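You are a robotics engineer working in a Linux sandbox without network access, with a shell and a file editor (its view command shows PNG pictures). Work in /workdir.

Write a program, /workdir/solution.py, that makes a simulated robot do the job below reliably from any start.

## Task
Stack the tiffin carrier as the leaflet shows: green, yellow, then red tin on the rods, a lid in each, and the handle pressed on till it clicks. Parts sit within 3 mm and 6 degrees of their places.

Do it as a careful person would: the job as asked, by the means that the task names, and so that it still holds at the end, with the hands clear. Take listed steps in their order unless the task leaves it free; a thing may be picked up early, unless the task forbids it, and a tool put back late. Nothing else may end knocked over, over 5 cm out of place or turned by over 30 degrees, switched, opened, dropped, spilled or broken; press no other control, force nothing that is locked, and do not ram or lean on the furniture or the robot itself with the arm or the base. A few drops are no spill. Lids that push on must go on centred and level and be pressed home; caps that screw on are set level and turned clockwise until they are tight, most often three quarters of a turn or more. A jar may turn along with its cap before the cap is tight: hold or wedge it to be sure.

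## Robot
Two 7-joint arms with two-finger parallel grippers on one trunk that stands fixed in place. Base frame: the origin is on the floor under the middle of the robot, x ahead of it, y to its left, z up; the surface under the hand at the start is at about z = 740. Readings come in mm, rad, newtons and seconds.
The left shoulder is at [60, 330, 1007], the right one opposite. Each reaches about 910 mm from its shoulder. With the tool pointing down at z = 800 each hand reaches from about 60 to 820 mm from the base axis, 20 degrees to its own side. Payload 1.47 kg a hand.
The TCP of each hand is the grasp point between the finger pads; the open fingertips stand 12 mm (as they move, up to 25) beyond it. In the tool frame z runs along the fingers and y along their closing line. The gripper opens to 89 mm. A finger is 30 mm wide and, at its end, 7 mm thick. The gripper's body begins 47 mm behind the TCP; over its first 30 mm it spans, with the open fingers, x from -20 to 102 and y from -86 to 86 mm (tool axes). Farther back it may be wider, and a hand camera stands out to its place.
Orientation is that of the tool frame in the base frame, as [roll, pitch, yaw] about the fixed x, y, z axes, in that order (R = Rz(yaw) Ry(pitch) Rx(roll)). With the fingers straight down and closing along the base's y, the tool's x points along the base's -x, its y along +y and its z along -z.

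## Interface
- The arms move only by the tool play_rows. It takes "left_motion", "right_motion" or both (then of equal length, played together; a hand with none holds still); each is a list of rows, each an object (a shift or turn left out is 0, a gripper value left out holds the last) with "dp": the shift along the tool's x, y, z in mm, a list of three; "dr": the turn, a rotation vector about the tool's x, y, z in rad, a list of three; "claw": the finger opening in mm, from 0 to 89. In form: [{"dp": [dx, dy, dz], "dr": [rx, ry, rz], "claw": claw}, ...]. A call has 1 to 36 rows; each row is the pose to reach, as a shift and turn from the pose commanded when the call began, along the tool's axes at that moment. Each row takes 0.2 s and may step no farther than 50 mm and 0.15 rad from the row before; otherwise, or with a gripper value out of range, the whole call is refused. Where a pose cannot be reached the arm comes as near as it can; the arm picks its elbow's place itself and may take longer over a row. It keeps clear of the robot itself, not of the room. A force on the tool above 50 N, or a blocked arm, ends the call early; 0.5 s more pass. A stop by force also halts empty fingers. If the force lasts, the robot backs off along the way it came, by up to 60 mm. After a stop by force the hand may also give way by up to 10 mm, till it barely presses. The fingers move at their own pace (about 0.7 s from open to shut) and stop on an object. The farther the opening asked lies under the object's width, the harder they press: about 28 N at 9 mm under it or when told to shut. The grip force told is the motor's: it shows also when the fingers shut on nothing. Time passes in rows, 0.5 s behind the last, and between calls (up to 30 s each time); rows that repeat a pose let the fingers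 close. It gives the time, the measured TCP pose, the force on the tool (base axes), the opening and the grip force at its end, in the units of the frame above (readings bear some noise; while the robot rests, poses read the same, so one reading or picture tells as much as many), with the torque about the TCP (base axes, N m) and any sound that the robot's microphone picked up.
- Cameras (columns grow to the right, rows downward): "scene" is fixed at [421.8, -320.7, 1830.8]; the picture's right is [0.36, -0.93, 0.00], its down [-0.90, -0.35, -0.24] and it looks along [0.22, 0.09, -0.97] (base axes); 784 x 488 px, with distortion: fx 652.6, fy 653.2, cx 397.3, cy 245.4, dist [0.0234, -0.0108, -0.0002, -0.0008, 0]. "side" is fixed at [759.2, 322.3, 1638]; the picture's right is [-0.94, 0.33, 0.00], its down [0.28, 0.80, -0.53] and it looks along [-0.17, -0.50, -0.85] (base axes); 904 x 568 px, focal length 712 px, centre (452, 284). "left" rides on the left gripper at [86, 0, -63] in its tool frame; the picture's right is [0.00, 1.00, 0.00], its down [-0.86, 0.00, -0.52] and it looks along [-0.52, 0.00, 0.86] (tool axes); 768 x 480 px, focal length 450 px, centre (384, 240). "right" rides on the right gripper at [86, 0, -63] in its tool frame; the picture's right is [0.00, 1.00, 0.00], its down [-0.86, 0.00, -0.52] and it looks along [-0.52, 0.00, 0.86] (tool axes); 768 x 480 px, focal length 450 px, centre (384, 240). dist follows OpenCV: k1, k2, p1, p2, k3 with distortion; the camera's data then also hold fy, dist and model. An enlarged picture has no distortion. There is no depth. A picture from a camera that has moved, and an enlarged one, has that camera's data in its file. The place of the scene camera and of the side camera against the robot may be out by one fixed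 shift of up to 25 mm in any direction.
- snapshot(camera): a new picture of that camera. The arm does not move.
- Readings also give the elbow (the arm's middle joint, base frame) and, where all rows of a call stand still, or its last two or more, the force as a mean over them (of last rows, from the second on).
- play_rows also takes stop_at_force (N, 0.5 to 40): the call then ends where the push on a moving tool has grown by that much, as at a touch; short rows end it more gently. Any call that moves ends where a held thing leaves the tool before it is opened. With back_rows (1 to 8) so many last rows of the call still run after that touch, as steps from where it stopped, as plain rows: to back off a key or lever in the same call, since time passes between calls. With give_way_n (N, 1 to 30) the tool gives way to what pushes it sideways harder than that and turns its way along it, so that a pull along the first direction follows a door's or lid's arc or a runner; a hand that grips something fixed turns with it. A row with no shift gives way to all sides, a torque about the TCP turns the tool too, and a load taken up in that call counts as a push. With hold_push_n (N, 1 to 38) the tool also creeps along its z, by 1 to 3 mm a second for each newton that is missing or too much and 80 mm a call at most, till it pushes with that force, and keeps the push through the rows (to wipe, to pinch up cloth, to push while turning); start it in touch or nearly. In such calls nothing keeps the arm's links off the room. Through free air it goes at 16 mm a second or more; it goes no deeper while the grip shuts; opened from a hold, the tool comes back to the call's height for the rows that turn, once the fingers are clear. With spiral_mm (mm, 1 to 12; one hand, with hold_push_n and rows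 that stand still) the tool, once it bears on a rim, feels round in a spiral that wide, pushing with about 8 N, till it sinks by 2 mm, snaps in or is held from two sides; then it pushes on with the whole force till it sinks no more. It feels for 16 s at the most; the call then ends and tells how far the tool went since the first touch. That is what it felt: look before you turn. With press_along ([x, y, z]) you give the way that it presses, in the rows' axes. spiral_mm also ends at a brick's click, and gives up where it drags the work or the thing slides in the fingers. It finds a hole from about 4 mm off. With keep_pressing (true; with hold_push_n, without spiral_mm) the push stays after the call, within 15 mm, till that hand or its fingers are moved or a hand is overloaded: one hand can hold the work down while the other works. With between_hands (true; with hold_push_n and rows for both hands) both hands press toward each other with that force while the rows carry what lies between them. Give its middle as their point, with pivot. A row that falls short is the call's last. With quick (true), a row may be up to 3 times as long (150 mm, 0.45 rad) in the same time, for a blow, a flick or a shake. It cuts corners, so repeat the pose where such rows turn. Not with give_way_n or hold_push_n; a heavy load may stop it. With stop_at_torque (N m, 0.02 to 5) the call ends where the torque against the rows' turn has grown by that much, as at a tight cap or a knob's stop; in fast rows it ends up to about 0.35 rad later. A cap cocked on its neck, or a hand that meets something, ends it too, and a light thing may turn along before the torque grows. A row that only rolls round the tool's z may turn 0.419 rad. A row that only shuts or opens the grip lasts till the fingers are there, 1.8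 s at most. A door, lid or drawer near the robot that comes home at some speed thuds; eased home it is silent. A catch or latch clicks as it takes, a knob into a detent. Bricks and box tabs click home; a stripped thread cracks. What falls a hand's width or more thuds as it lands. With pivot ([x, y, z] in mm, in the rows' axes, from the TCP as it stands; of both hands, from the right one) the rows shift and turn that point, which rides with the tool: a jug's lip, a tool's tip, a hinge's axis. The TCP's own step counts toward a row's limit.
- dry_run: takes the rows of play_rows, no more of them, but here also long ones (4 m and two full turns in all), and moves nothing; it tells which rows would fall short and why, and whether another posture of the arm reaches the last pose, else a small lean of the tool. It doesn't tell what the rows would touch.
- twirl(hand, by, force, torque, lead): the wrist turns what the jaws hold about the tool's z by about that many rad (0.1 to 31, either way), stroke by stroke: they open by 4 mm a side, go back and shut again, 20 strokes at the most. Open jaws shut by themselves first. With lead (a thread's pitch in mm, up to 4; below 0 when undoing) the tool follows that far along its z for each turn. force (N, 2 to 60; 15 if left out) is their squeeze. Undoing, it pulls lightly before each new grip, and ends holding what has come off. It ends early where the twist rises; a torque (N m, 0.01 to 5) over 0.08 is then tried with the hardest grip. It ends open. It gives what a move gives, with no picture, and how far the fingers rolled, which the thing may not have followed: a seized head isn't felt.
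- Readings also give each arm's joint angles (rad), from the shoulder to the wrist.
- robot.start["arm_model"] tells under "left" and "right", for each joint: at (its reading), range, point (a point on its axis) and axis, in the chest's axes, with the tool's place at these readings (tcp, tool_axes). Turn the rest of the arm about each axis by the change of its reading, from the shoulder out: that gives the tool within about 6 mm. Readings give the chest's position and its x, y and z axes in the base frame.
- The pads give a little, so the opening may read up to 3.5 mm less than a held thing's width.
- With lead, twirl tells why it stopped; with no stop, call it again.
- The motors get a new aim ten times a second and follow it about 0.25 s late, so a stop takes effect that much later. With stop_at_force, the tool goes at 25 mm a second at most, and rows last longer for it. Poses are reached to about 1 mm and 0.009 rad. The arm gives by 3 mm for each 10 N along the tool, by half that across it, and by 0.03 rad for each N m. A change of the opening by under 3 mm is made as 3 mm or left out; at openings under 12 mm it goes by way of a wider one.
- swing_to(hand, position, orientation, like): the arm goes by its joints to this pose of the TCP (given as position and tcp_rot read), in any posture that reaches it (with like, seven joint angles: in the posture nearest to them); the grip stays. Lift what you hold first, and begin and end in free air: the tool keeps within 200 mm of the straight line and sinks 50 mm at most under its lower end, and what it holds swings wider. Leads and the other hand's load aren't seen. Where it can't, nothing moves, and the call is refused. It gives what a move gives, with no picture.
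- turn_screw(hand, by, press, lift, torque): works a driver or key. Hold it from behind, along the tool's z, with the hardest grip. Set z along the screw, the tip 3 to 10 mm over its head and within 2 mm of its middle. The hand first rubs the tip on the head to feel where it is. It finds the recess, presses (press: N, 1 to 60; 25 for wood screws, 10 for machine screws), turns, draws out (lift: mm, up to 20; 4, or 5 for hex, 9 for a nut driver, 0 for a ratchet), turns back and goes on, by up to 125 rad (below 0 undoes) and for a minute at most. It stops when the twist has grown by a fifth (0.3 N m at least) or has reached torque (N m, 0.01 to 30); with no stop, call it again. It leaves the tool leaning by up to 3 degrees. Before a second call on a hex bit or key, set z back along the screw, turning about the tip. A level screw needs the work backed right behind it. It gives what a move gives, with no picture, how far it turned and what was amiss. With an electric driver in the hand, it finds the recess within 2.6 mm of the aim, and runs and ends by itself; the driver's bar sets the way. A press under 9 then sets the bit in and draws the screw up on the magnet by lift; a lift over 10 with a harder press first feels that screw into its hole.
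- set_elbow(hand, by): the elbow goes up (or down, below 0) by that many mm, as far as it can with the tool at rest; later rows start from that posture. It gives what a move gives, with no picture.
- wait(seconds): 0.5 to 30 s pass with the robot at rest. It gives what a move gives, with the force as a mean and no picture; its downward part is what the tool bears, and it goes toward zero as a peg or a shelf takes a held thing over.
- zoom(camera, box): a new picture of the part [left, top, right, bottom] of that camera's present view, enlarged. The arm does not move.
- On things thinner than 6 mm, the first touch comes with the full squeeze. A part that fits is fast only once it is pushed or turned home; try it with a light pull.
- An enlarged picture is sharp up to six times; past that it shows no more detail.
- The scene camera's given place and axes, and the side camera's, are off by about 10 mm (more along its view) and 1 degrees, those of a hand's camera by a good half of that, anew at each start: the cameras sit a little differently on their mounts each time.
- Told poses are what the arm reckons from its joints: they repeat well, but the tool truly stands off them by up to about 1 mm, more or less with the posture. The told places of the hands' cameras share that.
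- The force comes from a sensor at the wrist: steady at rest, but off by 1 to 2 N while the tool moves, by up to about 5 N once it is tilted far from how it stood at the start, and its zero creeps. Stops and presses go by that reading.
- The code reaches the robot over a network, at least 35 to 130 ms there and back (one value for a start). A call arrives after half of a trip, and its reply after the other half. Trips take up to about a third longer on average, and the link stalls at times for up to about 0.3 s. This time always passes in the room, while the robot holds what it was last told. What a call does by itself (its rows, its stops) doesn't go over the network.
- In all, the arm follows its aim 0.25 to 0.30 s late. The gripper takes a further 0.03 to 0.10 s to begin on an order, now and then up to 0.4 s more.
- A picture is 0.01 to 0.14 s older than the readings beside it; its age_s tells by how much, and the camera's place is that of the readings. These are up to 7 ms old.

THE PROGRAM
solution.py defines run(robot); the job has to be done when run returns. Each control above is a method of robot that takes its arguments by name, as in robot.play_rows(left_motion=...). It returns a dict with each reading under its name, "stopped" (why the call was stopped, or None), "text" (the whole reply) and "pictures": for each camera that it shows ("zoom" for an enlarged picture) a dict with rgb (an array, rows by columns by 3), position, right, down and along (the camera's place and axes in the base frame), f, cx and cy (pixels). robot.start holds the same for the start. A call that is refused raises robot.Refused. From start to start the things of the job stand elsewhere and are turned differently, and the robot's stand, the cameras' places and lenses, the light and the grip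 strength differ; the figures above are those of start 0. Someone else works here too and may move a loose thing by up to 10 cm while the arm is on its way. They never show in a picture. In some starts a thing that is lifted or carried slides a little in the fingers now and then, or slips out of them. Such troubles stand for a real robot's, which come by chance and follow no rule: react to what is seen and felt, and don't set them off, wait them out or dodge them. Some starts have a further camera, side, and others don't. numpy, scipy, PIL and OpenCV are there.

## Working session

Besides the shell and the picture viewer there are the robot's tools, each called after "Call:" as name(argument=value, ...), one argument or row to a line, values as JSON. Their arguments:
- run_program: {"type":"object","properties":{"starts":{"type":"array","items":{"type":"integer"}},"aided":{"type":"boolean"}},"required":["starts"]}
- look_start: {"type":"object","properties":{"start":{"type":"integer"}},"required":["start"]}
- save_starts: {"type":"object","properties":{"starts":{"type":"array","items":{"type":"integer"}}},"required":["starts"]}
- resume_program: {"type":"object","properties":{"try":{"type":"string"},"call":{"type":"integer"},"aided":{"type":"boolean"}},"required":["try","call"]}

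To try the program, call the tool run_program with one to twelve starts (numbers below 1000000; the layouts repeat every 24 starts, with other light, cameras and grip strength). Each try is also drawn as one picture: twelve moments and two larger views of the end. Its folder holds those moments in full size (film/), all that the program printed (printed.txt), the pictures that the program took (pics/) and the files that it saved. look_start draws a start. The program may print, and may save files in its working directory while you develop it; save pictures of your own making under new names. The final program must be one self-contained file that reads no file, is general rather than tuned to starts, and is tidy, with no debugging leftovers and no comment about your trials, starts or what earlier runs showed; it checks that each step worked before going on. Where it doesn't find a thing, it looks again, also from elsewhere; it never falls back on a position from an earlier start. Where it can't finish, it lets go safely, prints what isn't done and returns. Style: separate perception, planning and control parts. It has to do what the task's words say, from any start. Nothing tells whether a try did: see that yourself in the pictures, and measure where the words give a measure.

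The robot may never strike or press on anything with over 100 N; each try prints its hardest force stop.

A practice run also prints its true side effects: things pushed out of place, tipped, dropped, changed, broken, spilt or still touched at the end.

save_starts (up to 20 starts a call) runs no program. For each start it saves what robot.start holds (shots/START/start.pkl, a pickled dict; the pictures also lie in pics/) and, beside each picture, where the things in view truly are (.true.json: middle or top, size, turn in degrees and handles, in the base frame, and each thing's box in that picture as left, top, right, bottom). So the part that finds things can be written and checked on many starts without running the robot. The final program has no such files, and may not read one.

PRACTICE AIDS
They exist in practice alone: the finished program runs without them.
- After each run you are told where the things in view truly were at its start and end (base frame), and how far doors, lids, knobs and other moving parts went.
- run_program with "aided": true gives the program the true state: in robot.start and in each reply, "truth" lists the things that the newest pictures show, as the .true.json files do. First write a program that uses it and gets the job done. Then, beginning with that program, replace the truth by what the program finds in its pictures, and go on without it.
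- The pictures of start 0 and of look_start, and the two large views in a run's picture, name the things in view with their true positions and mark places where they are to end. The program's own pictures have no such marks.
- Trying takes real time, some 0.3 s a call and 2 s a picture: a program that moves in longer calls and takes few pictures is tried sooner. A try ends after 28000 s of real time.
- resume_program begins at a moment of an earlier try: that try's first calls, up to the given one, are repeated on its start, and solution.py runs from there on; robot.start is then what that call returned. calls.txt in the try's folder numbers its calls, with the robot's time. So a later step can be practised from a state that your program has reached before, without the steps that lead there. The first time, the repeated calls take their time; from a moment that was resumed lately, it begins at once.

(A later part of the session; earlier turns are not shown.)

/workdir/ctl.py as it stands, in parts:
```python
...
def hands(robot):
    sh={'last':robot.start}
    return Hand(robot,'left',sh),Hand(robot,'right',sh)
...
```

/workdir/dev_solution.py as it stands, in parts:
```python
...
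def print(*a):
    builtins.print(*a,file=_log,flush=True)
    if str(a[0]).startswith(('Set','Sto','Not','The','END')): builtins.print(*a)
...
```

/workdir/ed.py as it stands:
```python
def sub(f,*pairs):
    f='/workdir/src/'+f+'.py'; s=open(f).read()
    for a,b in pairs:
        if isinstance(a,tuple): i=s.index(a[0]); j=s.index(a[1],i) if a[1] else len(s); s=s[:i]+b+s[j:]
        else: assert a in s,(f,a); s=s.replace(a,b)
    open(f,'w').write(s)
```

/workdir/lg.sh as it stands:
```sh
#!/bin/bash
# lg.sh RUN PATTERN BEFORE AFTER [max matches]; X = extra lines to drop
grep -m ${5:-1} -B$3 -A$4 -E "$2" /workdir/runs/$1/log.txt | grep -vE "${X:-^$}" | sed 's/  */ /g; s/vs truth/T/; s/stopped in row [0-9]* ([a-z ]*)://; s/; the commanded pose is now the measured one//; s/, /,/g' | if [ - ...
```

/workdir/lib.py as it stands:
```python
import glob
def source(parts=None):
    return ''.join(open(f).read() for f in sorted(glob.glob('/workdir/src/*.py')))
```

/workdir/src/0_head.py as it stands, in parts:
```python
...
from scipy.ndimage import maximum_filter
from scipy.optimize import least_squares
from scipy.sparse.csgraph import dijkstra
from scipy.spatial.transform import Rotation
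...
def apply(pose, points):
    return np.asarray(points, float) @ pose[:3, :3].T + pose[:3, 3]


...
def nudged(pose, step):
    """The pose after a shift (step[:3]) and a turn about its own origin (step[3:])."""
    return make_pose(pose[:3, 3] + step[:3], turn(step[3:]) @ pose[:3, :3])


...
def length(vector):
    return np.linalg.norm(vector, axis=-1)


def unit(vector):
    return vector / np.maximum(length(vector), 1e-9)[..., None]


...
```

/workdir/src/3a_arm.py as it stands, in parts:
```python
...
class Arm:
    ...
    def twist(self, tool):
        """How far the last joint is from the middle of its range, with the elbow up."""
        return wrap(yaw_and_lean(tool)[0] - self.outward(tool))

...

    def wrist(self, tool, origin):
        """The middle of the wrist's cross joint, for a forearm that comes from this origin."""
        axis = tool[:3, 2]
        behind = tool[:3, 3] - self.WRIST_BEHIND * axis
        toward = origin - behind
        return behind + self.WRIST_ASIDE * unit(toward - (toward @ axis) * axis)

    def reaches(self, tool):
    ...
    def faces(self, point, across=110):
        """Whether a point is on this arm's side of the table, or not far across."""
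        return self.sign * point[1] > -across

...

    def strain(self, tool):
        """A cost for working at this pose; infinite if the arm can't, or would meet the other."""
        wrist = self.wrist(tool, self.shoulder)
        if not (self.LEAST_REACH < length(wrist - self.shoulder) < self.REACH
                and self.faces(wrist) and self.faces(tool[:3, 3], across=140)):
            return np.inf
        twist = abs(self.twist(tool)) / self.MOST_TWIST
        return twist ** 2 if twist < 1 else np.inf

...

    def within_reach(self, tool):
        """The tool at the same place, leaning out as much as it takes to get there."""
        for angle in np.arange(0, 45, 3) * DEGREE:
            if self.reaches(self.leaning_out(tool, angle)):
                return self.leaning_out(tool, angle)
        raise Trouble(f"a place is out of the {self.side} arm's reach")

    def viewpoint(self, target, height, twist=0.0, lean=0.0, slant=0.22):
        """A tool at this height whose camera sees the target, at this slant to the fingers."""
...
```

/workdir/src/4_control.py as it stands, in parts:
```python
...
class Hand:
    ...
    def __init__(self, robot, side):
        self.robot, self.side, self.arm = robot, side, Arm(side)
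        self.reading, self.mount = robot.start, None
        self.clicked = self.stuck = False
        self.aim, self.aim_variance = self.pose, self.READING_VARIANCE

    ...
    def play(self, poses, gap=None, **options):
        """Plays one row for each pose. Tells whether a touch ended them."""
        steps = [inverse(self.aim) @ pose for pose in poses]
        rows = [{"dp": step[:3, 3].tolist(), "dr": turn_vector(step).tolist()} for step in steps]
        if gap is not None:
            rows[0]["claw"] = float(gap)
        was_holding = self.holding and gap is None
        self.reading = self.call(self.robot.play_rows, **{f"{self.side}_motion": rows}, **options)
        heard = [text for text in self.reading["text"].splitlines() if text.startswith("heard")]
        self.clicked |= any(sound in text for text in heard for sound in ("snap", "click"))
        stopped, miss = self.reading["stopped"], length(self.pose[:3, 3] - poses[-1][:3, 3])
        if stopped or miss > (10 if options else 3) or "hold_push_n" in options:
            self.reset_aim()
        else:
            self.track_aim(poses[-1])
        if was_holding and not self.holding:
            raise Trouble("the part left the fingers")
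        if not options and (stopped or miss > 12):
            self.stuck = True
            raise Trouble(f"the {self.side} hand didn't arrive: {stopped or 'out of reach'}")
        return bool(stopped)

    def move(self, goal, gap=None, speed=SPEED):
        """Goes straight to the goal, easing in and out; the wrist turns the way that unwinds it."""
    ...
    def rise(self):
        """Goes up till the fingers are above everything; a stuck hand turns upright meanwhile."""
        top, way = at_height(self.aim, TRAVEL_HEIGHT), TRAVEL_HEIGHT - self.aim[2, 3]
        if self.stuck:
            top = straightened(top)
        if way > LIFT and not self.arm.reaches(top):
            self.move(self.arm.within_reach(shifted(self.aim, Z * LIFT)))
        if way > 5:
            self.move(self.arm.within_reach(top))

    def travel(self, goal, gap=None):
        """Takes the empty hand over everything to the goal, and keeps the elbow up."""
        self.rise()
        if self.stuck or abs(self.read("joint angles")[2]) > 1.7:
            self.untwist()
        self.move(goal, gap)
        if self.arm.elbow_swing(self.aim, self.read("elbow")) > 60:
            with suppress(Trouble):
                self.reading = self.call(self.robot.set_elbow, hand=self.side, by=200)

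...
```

```bash
cd /workdir && ls runs | tail -14; grep -n "other arm" runs/029_start39/log.txt | head -3; Q=1 W=230 ./lg.sh 029_start39 "other arm" 16 8; cat runs/029_start39/printed.txt | tail -12; cat harness.py | head -80
```

```text
028_start46
028_start47
029_start39
029_start47
029_start48
029_start50
029_start51
029_start52
029_start54
029_start55
029_start56
029_start57
029_start58
029_start59
424:   570.2 r release.rise.move            [323.6, 106.3, 853.8] F [-0.3, 0.4, -0.5] gap 29.9 q [0.9,0.6,0.6,1.9,-1.3,1.6,1.1]  ['right hand out of reach, approached as far as the arm can: row 4 (row 4: the arm would meet the other arm; short by 26.0 mm and 0.0 rad)']
426:   571.2 r travel.rise.move             [323.5, 106.3, 853.7] F [-0.4, 0.1, -0.5] gap 29.9 q [0.9,0.6,0.6,1.9,-1.3,1.6,1.1]  ['right hand out of reach, approached as far as the arm can: row 2 (row 2: the arm would meet the other arm; short by 6.0 mm and 0.052 rad)']
428:   572.2 r travel.rise.move             [323.5, 106.3, 853.7] F [-0.5, 0.3, -0.4] gap 29.9 q [0.9,0.6,0.6,1.9,-1.3,1.6,1.1]  ['right hand out of reach, approached as far as the arm can: row 2 (row 2: the arm would meet the other arm; short by 6.0 mm and 0.052 rad)']
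PICK step 6 right handle [380. 86. 751.] cost 1.6
 540.0 r pick.travel.move [343.0,46.4,964.5] F [0.0,0.4,-0.6] gap 23.5 q [0.4,-0.2,0.6,2.3,-0.2,0.8,1.8] 
 542.2 r pick.move [343.5,45.9,801.6] F [-0.1,0.3,-0.3] gap 23.5 q [0.4,0.2,0.5,2.4,-0.8,0.4,2.3] 
LOOK 053_pick 
 FIT measure_part handle 0.89 moved [ 0.5 -0.2 1.6 0.4 -0.2 -0.2] T [-0.3 0.4 -0.1] yaw -0.5 tilt 96.6/96
 543.6 r pick.move [345.5,47.5,795.0] F [-0.5,0.3,-0.2] gap 23.5 q [0.4,0.3,0.5,2.4,-0.9,0.4,2.4] 
 547.5 r pick.feel [348.9,52.1,771.4] F [-0.4,0.2,0.4] gap 23.5 q [0.5,0.3,0.4,2.3,-1.0,0.4,2.5]  TOUCH 
 548.6 r pick.move [349.3,52.1,772.4] F [-0.1,0.2,-0.6] gap 23.5 q [0.5,0.3,0.4,2.3,-1.0,0.4,2.5] 
 549.6 r pick.grip [348.1,52.2,772.2] F [-0.1,0.1,-0.3] gap 16.0 q [0.5,0.3,0.4,2.3,-1.0,0.4,2.5] 
 551.1 r set_down.carry.move [347.8,51.8,830.4] F [0.0,0.0,-1.4] gap 16.0 q [0.4,0.2,0.5,2.4,-0.7,0.5,2.2] 
 556.7 r set_down.carry.move [414.8,66.6,851.8] F [-0.4,0.2,-1.1] gap 16.0 q [0.1,0.5,0.9,1.9,-0.5,0.9,0.1] 
 560.1 r set_down.move [373.8,84.3,827.5] F [0.1,0.5,-0.9] gap 16.0 q [0.8,0.6,0.5,1.9,-1.3,1.5,1.1] 
 565.0 r set_down.feel [374.4,84.6,794.6] F [0.0,0.5,0.0] gap 16.0 q [0.9,0.7,0.5,1.9,-1.4,1.5,1.1]  TOUCH 
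 565.8 r set_down.let_go.release [373.8,83.6,794.4] F [-0.1,0.7,0.0] gap 16.0 q [0.9,0.7,0.5,1.9,-1.4,1.5,1.1] 
 566.8 r let_go.release.grip [373.8,83.5,794.2] F [-0.3,0.3,-1.2] gap 29.9 q [0.9,0.7,0.5,1.9,-1.4,1.5,1.1] 
 568.8 r let_go.release.move [322.6,106.0,794.8] F [-0.1,0.5,-0.5] gap 29.9 q [1.0,0.7,0.5,1.9,-1.3,1.5,1.2] 
 570.2 r release.rise.move [323.6,106.3,853.8] F [-0.3,0.4,-0.5] gap 29.9 q [0.9,0.6,0.6,1.9,-1.3,1.6,1.1] ['right hand out of reach,approached as far as the arm can: row 4 (row 4: the arm would meet the other arm; short by 26.0 m
Setback: the right hand didn't arrive: out of reach.
 571.2 r travel.rise.move [323.5,106.3,853.7] F [-0.4,0.1,-0.5] gap 29.9 q [0.9,0.6,0.6,1.9,-1.3,1.6,1.1] ['right hand out of reach,approached as far as the arm can: row 2 (row 2: the arm would meet the other arm; short by 6.0 mm 
Setback: the right hand didn't arrive: out of reach.
 572.2 r travel.rise.move [323.5,106.3,853.7] F [-0.5,0.3,-0.4] gap 29.9 q [0.9,0.6,0.6,1.9,-1.3,1.6,1.1] ['right hand out of reach,approached as far as the arm can: row 2 (row 2: the arm would meet the other arm; short by 6.0 mm 
Setback: the right hand didn't arrive: out of reach.
 573.2 r travel.rise.move [323.5,106.3,853.7] F [-0.3,0.5,-0.2] gap 29.9 q [0.9,0.6,0.6,1.9,-1.3,1.6,1.1] ['right hand out of reach,approached as far as the arm can: row 2 (row 2: the arm would meet the other arm; short by 6.0 mm 
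Setback: the right hand didn't arrive: out of reach.
 574.2 r travel.rise.move [323.6,106.3,853.7] F [-0.5,0.4,0.1] gap 29.9 q [0.9,0.6,0.6,1.9,-1.3,1.6,1.1] ['right hand out of reach,approached as far as the arm can: row 2 (row 2: the arm would meet the other arm; short by 6.0 mm a
Setback: the lid has moved.
Setback: the right hand didn't arrive: out of reach.
Setback: the right hand didn't arrive: out of reach.
Setback: the right hand didn't arrive: out of reach.
Setback: the right hand didn't arrive: out of reach.
Setback: the right hand didn't arrive: out of reach.
Setback: the right hand didn't arrive: out of reach.
Setback: the right hand didn't arrive: out of reach.
Setback: the right hand didn't arrive: out of reach.
Setback: the right hand didn't arrive: out of reach.
Not done: put on the handle, press the handle till it clicks.
END clock 579.2 looks 53 cpu 49
# executed after the source, in its namespace: logs and keeps pictures
import pickle, time as _time, traceback
np.set_printoptions(precision=2,suppress=True,linewidth=200)
_S=dict(n=0,clock=0)
_KIND={'tin lid':'lid','tiffin frame':'frame','tiffin handle':'handle'}; _MID={'tin':24,'lid':8.3,'frame':87,'handle':24}
def _vs_truth(p):
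    T=[t for t in _S.get('truth') or [] if _KIND.get(t['name'],'tin')==p.kind]
    if not T: return ''
    c=apply(p.pose,[0,0,_MID[p.kind]]); t=min(T,key=lambda t:length(c-t['centre']))
    return f"vs truth {(c-t['centre']).round(1)} yaw {0 if p.kind=='lid' else (bearing(p.pose[:3,0])/DEGREE-t['yaw']+90)%180-90:.1f} tilt {np.arccos(min(1,p.pose[2,2]))/DEGREE:.1f}/{t['tilt']}"
class _Robot:
    def __init__(s,r): s.r=r; s.start=r.start; s.Refused=r.Refused
    def __getattr__(s,k):
        def f(**a):
            try: q=getattr(s.r,k)(**a)
            except s.Refused as e: print('   REFUSED',k,e); raise
            if k=='snapshot': _S['pic']=q['pictures'][a['camera']]; _S['truth']=q.get('truth'); return q
            side=a.get('hand') or ('left' if 'left_motion' in a else 'right'); g=lambda n:q[side+'_'+n]; _S['clock']=q['clock']
            extra=[l[:170] for l in q['text'].split('\n') if not l.startswith(('left_','right_','chest','clock','stopped in','truth')) and 'joints allow' not in l]
            names=[f.name for f in traceback.extract_stack()[:-1] if f.name not in('play','call','run','work','move_next_part','w','<module>','_run','_p','_run_code','_run_module_as_main','_play','_put','_e')][-3:]
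            print(f"  {q['clock']:6.1f} {side[0]} {'.'.join(names):28s}",g('position'),'F',g('ft_force'),'gap',g('finger_gap'),'q',str(np.round(g('joint angles'),1).tolist()).replace(' ',''),(q['stopped'] or '').replace('the force on the tool changed by as much as was asked; the commanded pose now lies on the row\'s line, as far along as the tool got','TOUCH')[:150],extra or '')
            return q
        return f
_look=Hand.look
def _l(self):
    v=_look(self); _S['n']+=1; tag=[f.name for f in traceback.extract_stack()[:-1] if f.name!='look_at'][-1]
    _S['file']=f"{_S['n']:03d}_{tag}"; _S['rec']=dict(pic=_S['pic'],tool=self.pose,gap=self.gap,side=self.side,truth=_S['truth'],mount=np.eye(4) if self.mount is None else self.mount,steps=_S['job'].scene.steps,stacked=[(p.name,p.pose) for p in _S['job'].scene.stacked],loose=[(p.name,p.pose) for p in _S['job'].scene.loose],stack=_S['job'].scene.stack and _S['job'].scene.stack.pose)
    pickle.dump(_S['rec'],open(_S['file']+'.pkl','wb')); _S['fits']=[]; print('LOOK',_S['file'],'' if self.mount is not None else 'NO MOUNT'); return v
Hand.look=_l
def _keep(p,prior=None):
    _S['fits'].append((p.name,p.pose,p.match,len(p.shape.edges),prior)); pickle.dump(_S['fits'],open(_S['file']+'.fit','wb'))
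_fit=fit
def fit(view,part,*a,**k):
    p=_fit(view,part,*a,**k); who=[f.name for f in traceback.extract_stack()[:-1]]
    if 'find_parts' not in who and part.kind!='fingers' and 'find_fallen' not in who:
        print(f"   FIT {who[-1]} {p.name} {p.match:.2f} moved",(difference(p.pose,part.pose)/MM_AND_DEGREES).round(1),_vs_truth(p)); _keep(p,part.pose)
    return p
_fp=find_parts
def find_parts(*a,**k):
    P=_fp(*a,**k)
    for p in P: print(f"   SEEN {p.name} {p.match:.2f}",p.pose[:3,3].round(),_vs_truth(p)); _keep(p)
    return P
_ji=Job.__init__
def _i(self,r): _S['job']=self; _ji(self,r)
Job.__init__=_i
_pk=Handler.pick
def _p(self,hand,part,grasp): print(f'PICK step {self.scene.steps}',hand.side,part.name,part.pose[:3,3].round(),f'cost {grasp.cost:.1f}'); return _pk(self,hand,part,grasp)
_p.__name__='w'; Handler.pick=_p
_run=run
def run(robot):
    t=_time.process_time(); _run(_Robot(robot)); print('END clock',_S['clock'],'looks',_S['n'],'cpu',round(_time.process_time()-t))
```

```bash
cd /workdir && cat > e1.py <<'EOF'
from ed import sub
sub('0_head',("from scipy.optimize import least_squares\n",""))
sub('3a_arm',
('''    def wrist(self, tool, origin):
        """The middle of the wrist's cross joint, for a forearm that comes from this origin."""
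        axis = tool[:3, 2]
        behind = tool[:3, 3] - self.WRIST_BEHIND * axis
        toward = origin - behind
        return behind + self.WRIST_ASIDE * unit(toward - (toward @ axis) * axis)
''','''    def heel(self, tool):
        """The rear end of the hand."""
        return apply(tool, -Z * self.WRIST_BEHIND)

    def wrist(self, tool, origin):
        """The middle of the wrist's cross joint, for a forearm that comes from this origin."""
        axis, toward = tool[:3, 2], origin - self.heel(tool)
        return self.heel(tool) + self.WRIST_ASIDE * unit(toward - (toward @ axis) * axis)
'''),
(('''    def strain(self, tool):''','''        twist = abs(self.twist(tool))'''),
'''    def keeps_off_other_arm(self, tool):
        return (self.faces(tool[:3, 3], across=140) and self.faces(self.wrist(tool, self.shoulder))
                and length(self.heel(tool)[:2] - self.shoulder[:2] * [1, -1]) > 260)

    def strain(self, tool):
        """A cost for working at this pose; infinite if the arm can't."""
        stretch = length(self.wrist(tool, self.shoulder) - self.shoulder)
        if not (self.LEAST_REACH < stretch < self.REACH and self.keeps_off_other_arm(tool)):
            return np.inf
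'''),
('''    def within_reach(self, tool):''','''    def turned_away(self, tool):
        """The tool after its heel has been swung a little away from the other arm."""
        return nudged(tool, np.r_[0, 0, 0, 20 * DEGREE * np.cross(self.sign * Y, tool[:3, 2])])

    def within_reach(self, tool):'''))
sub('4_control',
('''        self.clicked = self.stuck = False
''','''        self.clicked, self.times_stuck = False, 0
'''),
('''            self.stuck = True
''','''            self.times_stuck += 1
'''),
('''        """Goes up till the fingers are above everything; a stuck hand turns upright meanwhile."""
''','''        """Goes up till the fingers are above everything; a stuck hand turns upright meanwhile."""
        if self.times_stuck > 1:
            with suppress(Trouble):
                self.move(self.arm.turned_away(self.aim))
'''),
('''        if self.stuck:
''','''        if self.times_stuck:
'''),
('''        if self.stuck or''','''        if self.times_stuck or'''),
('''        self.stuck = False
''','''        self.times_stuck = 0
'''))
EOF
python e1.py && grep -n "least_squares\|stuck" src/*.py; python lint.py; (time python t_plan.py) 2>&1 | cut -c1-200; cat dev_solution.py; grep -n "" runs/029_start39/calls.txt | tail -16 | cut -c1-120
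```

```text
src/4_control.py:26:        self.clicked, self.times_stuck = False, 0
src/4_control.py:89:            self.times_stuck += 1
src/4_control.py:105:        """Goes up till the fingers are above everything; a stuck hand turns upright meanwhile."""
src/4_control.py:106:        if self.times_stuck > 1:
src/4_control.py:110:        if self.times_stuck:
src/4_control.py:120:        if self.times_stuck or abs(self.read("joint angles")[2]) > 1.7:
src/4_control.py:138:        self.times_stuck = 0
unused ['run']
undefined []
1681 lines
0 r True g0.0/0 l0.0/0 y0.0/0 l0.5/1 r2.3/2 l1.0/1 h>R0.0/0 h0.0/0 6s
1 r True g0.0/1* l0.0/0* y0.0/1 l0.0/0* r0.0/1 l>L0.0/0 l0.0/0* h0.6/1 5s
2 r True g0.0/0 l0.0/0 y0.0/0[95, 62]* l>L0.0/0 l0.0/0 r0.0/1 l2.4/2* h>R1.0/2 h0.0/0 10s
3 r True g0.0/0 l1.0/4* y0.0/0 l3.1/4* r0.0/0 l>L0.0/0 l1.0/1 h>L4.5/5[192, 95]* h1.1/2 12s
4 r True g0.0/0 l0.0/0* y0.0/0 l0.5/1 r0.0/0 l>L0.0/0 l0.0/0 h2.6/5[128] 8s
5 r True g0.0/0 l1.0/4 y0.0/0 l1.7/3 r0.0/0 l>L0.0/0 l0.0/0 h0.5/1 5s
6 r True g0.0/0 l0.0/0 y0.0/0 l1.0/1* r0.0/0 l>L0.0/0 l0.0/0 h>R0.0/1 h0.0/0 12s
7 r True g0.0/1 l0.0/0* y0.0/1* l>L0.0/0 l0.0/0 r0.0/0[95] l>L1.7/2 l0.0/0 h>R2.0/3[128, 62]* h0.0/0 12s
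8 r True g0.0/0 l0.0/0 y0.0/0 l1.7/3 r0.0/0 l>L0.0/0 l0.0/0 h>R3.0/3* h>R2.4/3 h0.0/0 10s
9 r True g0.0/1 l0.0/0* y0.0/0 l1.7/3* r0.0/0** l>L0.0/0 l0.0/0 h>R2.4/3 h0.0/0 8s
10 r True g0.0/0 l0.0/0 y0.0/0 l>L0.0/0* l0.0/0* r0.0/0 l>L0.0/0 l0.0/0* h>R3.7/4* h0.0/0 10s
11 r True g0.0/0 l0.0/0 y0.0/0 l1.0/1 r0.0/0 l>L0.0/0 l0.0/0 h>R1.0/2 h0.0/0 7s
12 r True g0.0/0[95] l0.0/0* y0.0/1 l>L0.0/0 l0.0/0 r0.0/0 l1.7/2* h>R0.0/1* h0.0/0* 8s
13 r True g0.0/0 l0.0/0 y0.0/0 l1.7/3 r0.0/0 l>L0.0/0 l0.0/0 h>R0.0/0 h0.0/0 10s
14 r True g0.0/0 l0.0/0 y0.0/0 l>L1.7/2* l0.0/0 r0.0/0 l>L0.0/0 l0.0/0 h>R1.0/1* h>R3.7/4 h0.0/0 13s
15 r True g0.0/0 l0.0/0 y0.0/0 l>L0.0/0 l0.0/0 r0.0/0 l>L0.0/0 l0.0/0 h>R0.5/1[95, 62]* h0.0/0 12s
16 r True g0.0/0 l0.0/0 y0.0/0 l>L0.0/0 l0.0/0 r0.0/0 l>L0.5/1 l0.0/0 h0.0/0* 6s
17 r True g0.0/0 l0.0/0* y0.0/0 l>L0.0/0 l0.0/0 r0.0/0 l>L0.0/0 l0.0/0 h>R4.7/5* h0.0/0* 10s
18 r True g0.0/0 l0.0/0 y0.0/0 l1.0/1 r0.0/0 l>L3.1/3* l0.0/0 h>R3.7/4 h0.0/0 7s
19 r True g0.0/0 l0.0/0 y0.0/1 l1.7/3 r0.0/0 l>L0.5/1 l0.0/0[62, 95]* h1.6/3[127, 62]* 4s
20 r True g0.0/0 l0.0/0 y0.0/0 l>L0.0/0 l0.0/0 r0.0/0 l>L0.0/0[62, 95]* l0.0/0 h>R0.5/1 h0.0/0 11s
21 r True g0.0/0 l0.5/1* y>L0.0/0 y0.0/1 l1.7/3[187, 62]* r0.0/0* l>L0.0/0 l0.0/0 h>R0.0/0 h0.0/0[95, 62]* 12s
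22 r True g0.0/0 l0.0/0* y0.0/0* l>L0.5/1 l0.0/0 r0.0/0 l>L0.0/0 l0.0/0 h>R0.0/0 h0.0/0 11s
23 r True g0.0/1 l0.0/0* y0.0/0 l0.5/1* r0.0/0 l>L0.5/1 l0.0/0 h>R3.0/3* h0.0/0 7s

real	1m51.361s
user	3m31.036s
sys	0m1.413s
import sys; sys.path.insert(0,'/workdir')
import lib, builtins
_log=open('log.txt','w')
def print(*a):
    builtins.print(*a,file=_log,flush=True)
    if str(a[0]).startswith(('Set','Sto','Not','The','END')): builtins.print(*a)
exec(lib.source()); exec(open('/workdir/harness.py').read())
269:269 556.7 s play_rows
270:270 560.1 s play_rows
271:271 565.0 s play_rows
272:272 565.8 s play_rows
273:273 566.8 s play_rows
274:274 568.8 s play_rows
275:275 570.2 s play_rows
276:276 571.2 s play_rows
277:277 572.2 s play_rows
278:278 573.2 s play_rows
279:279 574.2 s play_rows
280:280 575.2 s play_rows
281:281 576.1 s play_rows
282:282 577.1 s play_rows
283:283 578.1 s play_rows
284:284 579.2 s play_rows
```

```bash
cd /workdir && (cat dev_solution.py; cat <<'EOF'
def _run(robot):
    job=Job(robot); h=job.hands.main
    for n in range(5):
        try:
            h.travel(h.arm.viewpoint(np.array([600,-100,870.]),1060),60); print('The escape worked at',n); break
        except Trouble as t: print('Setback',t)
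EOF
) > solution.py
```

```text
(no output)
```

Call:
resume_program(
  try="029_start39",
  call=274,
  aided=true,
)

```text
start 39: the program ran to its end; ended at 588 s after 7 calls; force stops 0; side effects: none; picture: runs/030_start39/film.png
truly, at the start (base frame, mm): tiffin frame middle [525.0, -87.0, 827.0], turned 35.0 degrees; green tin middle [502.0, -301.0, 764.0], turned 131.0 degrees; tin lid middle [738.0, 333.0, 748.0], turned -103.0 degrees; yellow tin middle [568.0, 140.0, 764.0], turned 100.0 degrees; tin lid middle [687.0, -267.0, 748.0], turned -178.0 degrees; red tin middle [595.0, -489.0, 764.0], turned 16.0 degrees; tin lid middle [729.0, 127.0, 748.0], turned -70.0 degrees; tiffin handle middle [680.0, -54.0, 750.0], turned -111.0 degrees
truly, at the end (base frame, mm): tiffin frame middle [526.0, -86.0, 827.0], turned 34.0 degrees; green tin middle [526.0, -86.0, 769.0], turned -145.0 degrees; tin lid middle [526.0, -85.0, 886.0], turned 179.0 degrees; yellow tin middle [526.0, -86.0, 819.0], turned 34.0 degrees; tin lid middle [527.0, -85.0, 786.0], turned -175.0 degrees; red tin middle [526.0, -86.0, 869.0], turned 35.0 degrees; tin lid middle [526.0, -85.0, 836.0], turned -165.0 degrees; tiffin handle middle [385.0, 82.0, 764.0], turned 52.0 degrees; leaflet middle [945.0, -48.0, 873.0], turned -89.0 degrees
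Setback the right hand didn't arrive: out of reach
Setback the right hand didn't arrive: out of reach
The escape worked at 2
END clock 588.0 looks 0 cpu 0
```

```bash
cd /workdir && cut -c1-200 runs/030_start39/log.txt; cp dev_solution.py solution.py; python t_rand.py
```

```text
   570.2 r travel.rise.move             [323.2, 106.6, 853.2] F [-0.4, 0.5, -0.3] gap 29.9 q [0.9,0.6,0.6,1.9,-1.3,1.6,1.1]  ['right hand out of reach, approached as far as the arm can: row 4 (row 4: 
Setback the right hand didn't arrive: out of reach
   571.2 r travel.rise.move             [323.4, 106.4, 854.3] F [-0.3, 0.2, -0.5] gap 29.9 q [0.9,0.6,0.6,1.9,-1.3,1.6,1.1]  ['right hand out of reach, approached as far as the arm can: row 2 (row 2: 
Setback the right hand didn't arrive: out of reach
   575.0 r travel.rise.move             [323.3, 105.9, 854.1] F [-0.5, 0.3, -0.4] gap 29.9 q [2.4,0.6,-1.1,2.3,-0.9,0.6,1.0]  
   578.4 r travel.rise.move             [323.5, 106.9, 963.8] F [-0.1, 0.0, -0.8] gap 29.9 q [1.8,0.2,-0.8,1.9,0.2,1.1,-0.3]  
   582.8 r travel.untwist.move          [538.8, -331.3, 1019.5] F [0.1, 0.5, -0.5] gap 29.9 q [1.6,-0.1,-1.6,1.9,-0.2,1.3,0.1]  
   585.4 r travel.untwist               [539.5, -329.9, 1019.6] F [-0.2, 0.1, -0.4] gap 29.9 q [0.3,0.0,-0.3,1.9,0.0,1.2,0.0]  
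   588.0 r travel.move                  [572.7, -112.0, 1060.3] F [-0.1, 0.0, -0.3] gap 59.8 q [0.5,0.3,-0.1,1.4,0.0,1.5,-0.0]  
The escape worked at 2
END clock 588.0 looks 0 cpu 0
4 [700. -93.] -8 [833.   1.] 97 lying FAIL
10 [ 702. -151.] -61 [ 829. -148.] -111 up FAIL
33 [603. -82.] -32 [736. -65.] -87 lying l3.2/3 l0.0/0 l0.0/0 l0.0/0 l0.0/0 FAIL loop
50 [670. -32.] -162 [825. -53.] 96 lying FAIL
55 [678. -25.] 79 [811. -26.] -106 lying FAIL
```

Call:
run_program(
  starts=[39,49,53,15],
  aided=true,
)

```text
start 39: the program ran to its end; ended at 784 s after 354 calls; force stops 0; side effects: none; picture: runs/031_start39/film.png
truly, at the start (base frame, mm): tiffin frame middle [525.0, -87.0, 827.0], turned 35.0 degrees; green tin middle [502.0, -301.0, 764.0], turned 131.0 degrees; tin lid middle [738.0, 333.0, 748.0], turned -103.0 degrees; yellow tin middle [568.0, 140.0, 764.0], turned 100.0 degrees; tin lid middle [687.0, -267.0, 748.0], turned -178.0 degrees; red tin middle [595.0, -489.0, 764.0], turned 16.0 degrees; tin lid middle [729.0, 127.0, 748.0], turned -70.0 degrees; tiffin handle middle [680.0, -54.0, 750.0], turned -111.0 degrees
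truly, at the end (base frame, mm): tiffin frame middle [526.0, -86.0, 827.0], turned 34.0 degrees; green tin middle [527.0, -86.0, 769.0], turned -146.0 degrees; tin lid middle [527.0, -85.0, 886.0], turned 179.0 degrees; yellow tin middle [526.0, -86.0, 819.0], turned 35.0 degrees; tin lid middle [528.0, -86.0, 786.0], turned -170.0 degrees; red tin middle [526.0, -85.0, 869.0], turned 35.0 degrees; tin lid middle [527.0, -86.0, 836.0], turned -164.0 degrees; tiffin handle middle [526.0, -86.0, 920.0], turned 34.0 degrees
The carrier is stacked and its handle has clicked.
END clock 783.7 looks 65 cpu 86

start 49: the program ran to its end; ended at 559 s after 258 calls; force stops 0; side effects: none; picture: runs/031_start49/film.png
truly, at the start (base frame, mm): tiffin frame middle [553.0, -191.0, 827.0], turned 108.0 degrees; green tin middle [570.0, -377.0, 764.0], turned -85.0 degrees; tin lid middle [719.0, 150.0, 748.0], turned 81.0 degrees; yellow tin middle [490.0, 113.0, 764.0], turned 156.0 degrees; tin lid middle [734.0, -354.0, 748.0], turned 148.0 degrees; red tin middle [484.0, -568.0, 764.0], turned -152.0 degrees; tin lid middle [663.0, 6.0, 748.0], turned -75.0 degrees; tiffin handle middle [770.0, -153.0, 764.0], turned -113.0 degrees
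truly, at the end (base frame, mm): tiffin frame middle [554.0, -191.0, 827.0], turned 107.0 degrees; green tin middle [553.0, -191.0, 769.0], turned -73.0 degrees; tin lid middle [555.0, -192.0, 886.0], turned 64.0 degrees; yellow tin middle [554.0, -191.0, 819.0], turned 107.0 degrees; tin lid middle [554.0, -190.0, 786.0], turned 120.0 degrees; red tin middle [554.0, -191.0, 869.0], turned 108.0 degrees; tin lid middle [554.0, -191.0, 836.0], turned -43.0 degrees; tiffin handle middle [554.0, -191.0, 920.0], turned 107.0 degrees
Setback: the lid has moved.
The carrier is stacked and its handle has clicked.
END clock 559.0 looks 58 cpu 55

start 53: the program ran to its end; ended at 581 s after 281 calls; force stops 0; side effects: none; picture: runs/031_start53/film.png
truly, at the start (base frame, mm): tiffin frame middle [609.0, -75.0, 827.0], turned -171.0 degrees; green tin middle [538.0, -253.0, 764.0], turned -16.0 degrees; tin lid middle [737.0, 300.0, 748.0], turned 2.0 degrees; yellow tin middle [460.0, 164.0, 764.0], turned -158.0 degrees; tin lid middle [803.0, -394.0, 748.0], turned 176.0 degrees; red tin middle [638.0, -534.0, 764.0], turned -144.0 degrees; tin lid middle [731.0, 78.0, 748.0], turned 168.0 degrees; tiffin handle middle [744.0, -110.0, 764.0], turned -105.0 degrees
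truly, at the end (base frame, mm): tiffin frame middle [612.0, -76.0, 827.0], turned -172.0 degrees; green tin middle [611.0, -76.0, 769.0], turned 8.0 degrees; tin lid middle [613.0, -75.0, 886.0], turned -63.0 degrees; yellow tin middle [613.0, -76.0, 819.0], turned -172.0 degrees; tin lid middle [611.0, -75.0, 786.0], turned -147.0 degrees; red tin middle [613.0, -76.0, 869.0], turned -173.0 degrees; tin lid middle [613.0, -75.0, 836.0], turned 172.0 degrees; tiffin handle middle [612.0, -76.0, 920.0], turned -172.0 degrees
Setback: the green tin has moved.
Setback: the part left the fingers.
Setback: the part left the fingers.
Setback: the part left the fingers.
Setback: the part left the fingers.
The carrier is stacked and its handle has clicked.
END clock 580.8 looks 62 cpu 47

start 15: the program ran to its end; ended at 971 s after 433 calls; force stops 0; side effects: none; picture: runs/031_start15/film.png
truly, at the start (base frame, mm): tiffin frame middle [525.0, -87.0, 827.0], turned 35.0 degrees; green tin middle [502.0, -301.0, 764.0], turned 131.0 degrees; tin lid middle [738.0, 333.0, 748.0], turned -103.0 degrees; yellow tin middle [568.0, 140.0, 764.0], turned 100.0 degrees; tin lid middle [687.0, -267.0, 748.0], turned -178.0 degrees; red tin middle [595.0, -489.0, 764.0], turned 16.0 degrees; tin lid middle [729.0, 127.0, 748.0], turned -70.0 degrees; tiffin handle middle [680.0, -54.0, 750.0], turned -111.0 degrees
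truly, at the end (base frame, mm): tiffin frame middle [526.0, -87.0, 827.0], turned 35.0 degrees; green tin middle [527.0, -87.0, 769.0], turned -145.0 degrees; tin lid middle [526.0, -86.0, 886.0], turned -180.0 degrees; yellow tin middle [526.0, -86.0, 819.0], turned 35.0 degrees; tin lid middle [527.0, -86.0, 786.0], turned -173.0 degrees; red tin middle [526.0, -86.0, 869.0], turned 35.0 degrees; tin lid middle [526.0, -85.0, 836.0], turned -163.0 degrees; tiffin handle middle [526.0, -87.0, 921.0], turned 35.0 degrees
Not done: put on the handle, press the handle till it clicks.
END clock 970.7 looks 75 cpu 115
```

```bash
cd /workdir && for r in 031_start15 031_start39; do echo $r; grep -nE "PICK step 6|set_down.feel|heard" runs/$r/log.txt | tail -22 | sed 's/  */ /g' | cut -c1-150; done
```

```text
031_start15
176: 249.9 l set_down.feel [380.3, 84.7, 769.9] F [-0.2, 0.5, 0.3] gap 17.9 q [0.4,0.2,0.3,2.5,-0.1,0.5,0.1] stopped in row 22 (left hand): TOUCH 
290: 406.5 l set_down.feel [380.4, 84.7, 769.3] F [-0.9, 0.4, 1.2] gap 17.9 q [0.3,0.2,0.3,2.5,-0.1,0.5,-0.2] stopped in row 22 (left hand): TOUCH 
347:PICK step 6 left handle [703. -62. 752.] cost 0.4
362: 511.3 l set_down.feel [355.8, 53.1, 766.9] F [-0.3, 0.1, 0.3] gap 16.0 q [0.4,0.2,0.4,2.5,-0.2,0.5,0.2] stopped in row 23 (left hand): TOUCH 
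383:PICK step 6 left handle [380. 86. 751.] cost 0.0
395: 561.2 l set_down.feel [354.9, 51.8, 767.9] F [0.0, 0.4, 0.5] gap 16.0 q [0.3,0.2,0.4,2.5,-0.4,0.5,0.5] stopped in row 22 (left hand): TOUCH 
416:PICK step 6 left handle [381. 86. 752.] cost 0.0
428: 611.0 l set_down.feel [355.0, 51.5, 768.1] F [-0.8, 0.9, 1.1] gap 16.0 q [0.3,0.2,0.4,2.5,-0.4,0.5,0.5] stopped in row 22 (left hand): TOUCH 
449:PICK step 6 left handle [380. 87. 751.] cost 0.0
461: 660.4 l set_down.feel [354.5, 51.5, 768.0] F [-0.1, -0.2, 0.7] gap 16.0 q [0.3,0.2,0.4,2.5,-0.4,0.5,0.5] stopped in row 22 (left hand): TOUCH 
482:PICK step 6 left handle [381. 85. 751.] cost 2.4
495: 710.9 l set_down.feel [344.5, 59.8, 771.7] F [-0.6, 0.7, 0.6] gap 16.0 q [-1.2,-0.3,2.0,2.9,-0.3,-0.4,0.5] stopped in row 22 (left hand): TOUCH 
512:PICK step 6 left handle [379. 86. 743.] cost 2.4
525: 762.2 l set_down.feel [364.0, 44.1, 771.9] F [0.0, 0.1, 0.7] gap 16.0 q [0.4,0.5,0.4,1.9,-0.2,1.2,0.3] stopped in row 22 (left hand): TOUCH 
546:PICK step 6 left handle [380. 86. 751.] cost 2.9
559: 812.0 l set_down.feel [375.7, 44.0, 770.9] F [0.3, 0.0, 0.5] gap 16.0 q [0.5,0.3,0.2,2.3,0.3,0.7,-0.3] stopped in row 21 (left hand): TOUCH 
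580:PICK step 6 left handle [379. 86. 751.] cost 2.9
592: 860.5 l set_down.feel [341.4, 70.6, 771.5] F [-0.8, 1.0, 1.9] gap 16.0 q [0.5,0.1,0.2,2.6,0.6,0.4,-0.5] stopped in row 21 (left hand): TOUCH 
613:PICK step 6 right handle [380. 85. 751.] cost 3.7
625: 917.6 r set_down.feel [366.2, 75.0, 794.7] F [-0.7, -1.0, -0.6] gap 16.0 q [0.7,0.6,0.6,2.3,-1.8,1.3,1.4] stopped in row 22 (right hand): TOUCH 
645:PICK step 6 right handle [380. 82. 739.] cost 1.0
031_start39
173: 243.9 l set_down.feel [380.2, 84.1, 769.8] F [0.1, 0.2, 0.5] gap 18.0 q [0.3,0.2,0.3,2.5,-0.1,0.5,0.1] stopped in row 22 (left hand): TOUCH 
286: 397.4 l set_down.feel [380.9, 84.5, 769.4] F [0.3, 0.6, 0.5] gap 18.0 q [0.3,0.2,0.3,2.5,-0.1,0.5,-0.2] stopped in row 22 (left hand): TOUCH 
396:PICK step 6 left handle [702. -62. 752.] cost 0.4
411: 505.6 l set_down.feel [355.8, 52.9, 766.2] F [0.1, 0.7, -0.1] gap 16.0 q [0.5,0.2,0.2,2.5,-0.1,0.5,0.2] stopped in row 22 (left hand): TOUCH 
428:PICK step 6 left handle [379. 86. 752.] cost 0.0
440: 554.1 l set_down.feel [355.0, 51.7, 767.8] F [-0.3, 1.4, 0.3] gap 16.0 q [0.4,0.2,0.3,2.5,-0.4,0.5,0.4] stopped in row 22 (left hand): TOUCH 
457:PICK step 6 left handle [381. 85. 751.] cost 0.0
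469: 602.9 l set_down.feel [354.4, 52.4, 768.1] F [0.2, 0.5, 0.0] gap 16.0 q [0.4,0.2,0.4,2.5,-0.4,0.5,0.4] stopped in row 21 (left hand): TOUCH 
490:PICK step 6 left handle [380. 86. 751.] cost 0.0
502: 651.1 l set_down.feel [354.9, 51.8, 767.9] F [0.5, 0.6, -0.1] gap 16.0 q [0.4,0.2,0.4,2.5,-0.4,0.5,0.4] stopped in row 21 (left hand): TOUCH 
519:PICK step 6 right handle [380. 85. 751.] cost 3.7
531: 707.2 r set_down.feel [365.6, 75.6, 795.0] F [0.3, 0.5, 0.3] gap 16.0 q [0.8,0.5,0.6,2.3,-1.8,1.3,1.4] stopped in row 22 (right hand): TOUCH 
547:PICK step 6 right handle [379. 82. 739.] cost 0.0
580: 766.6 r press_handle.press [526.1, -85.8, 968.1] F [-8.8, -4.4, 22.5] gap 0.0 q [0.6,0.2,-0.1,1.8,0.0,1.1,1.4] ['heard: snap']
```

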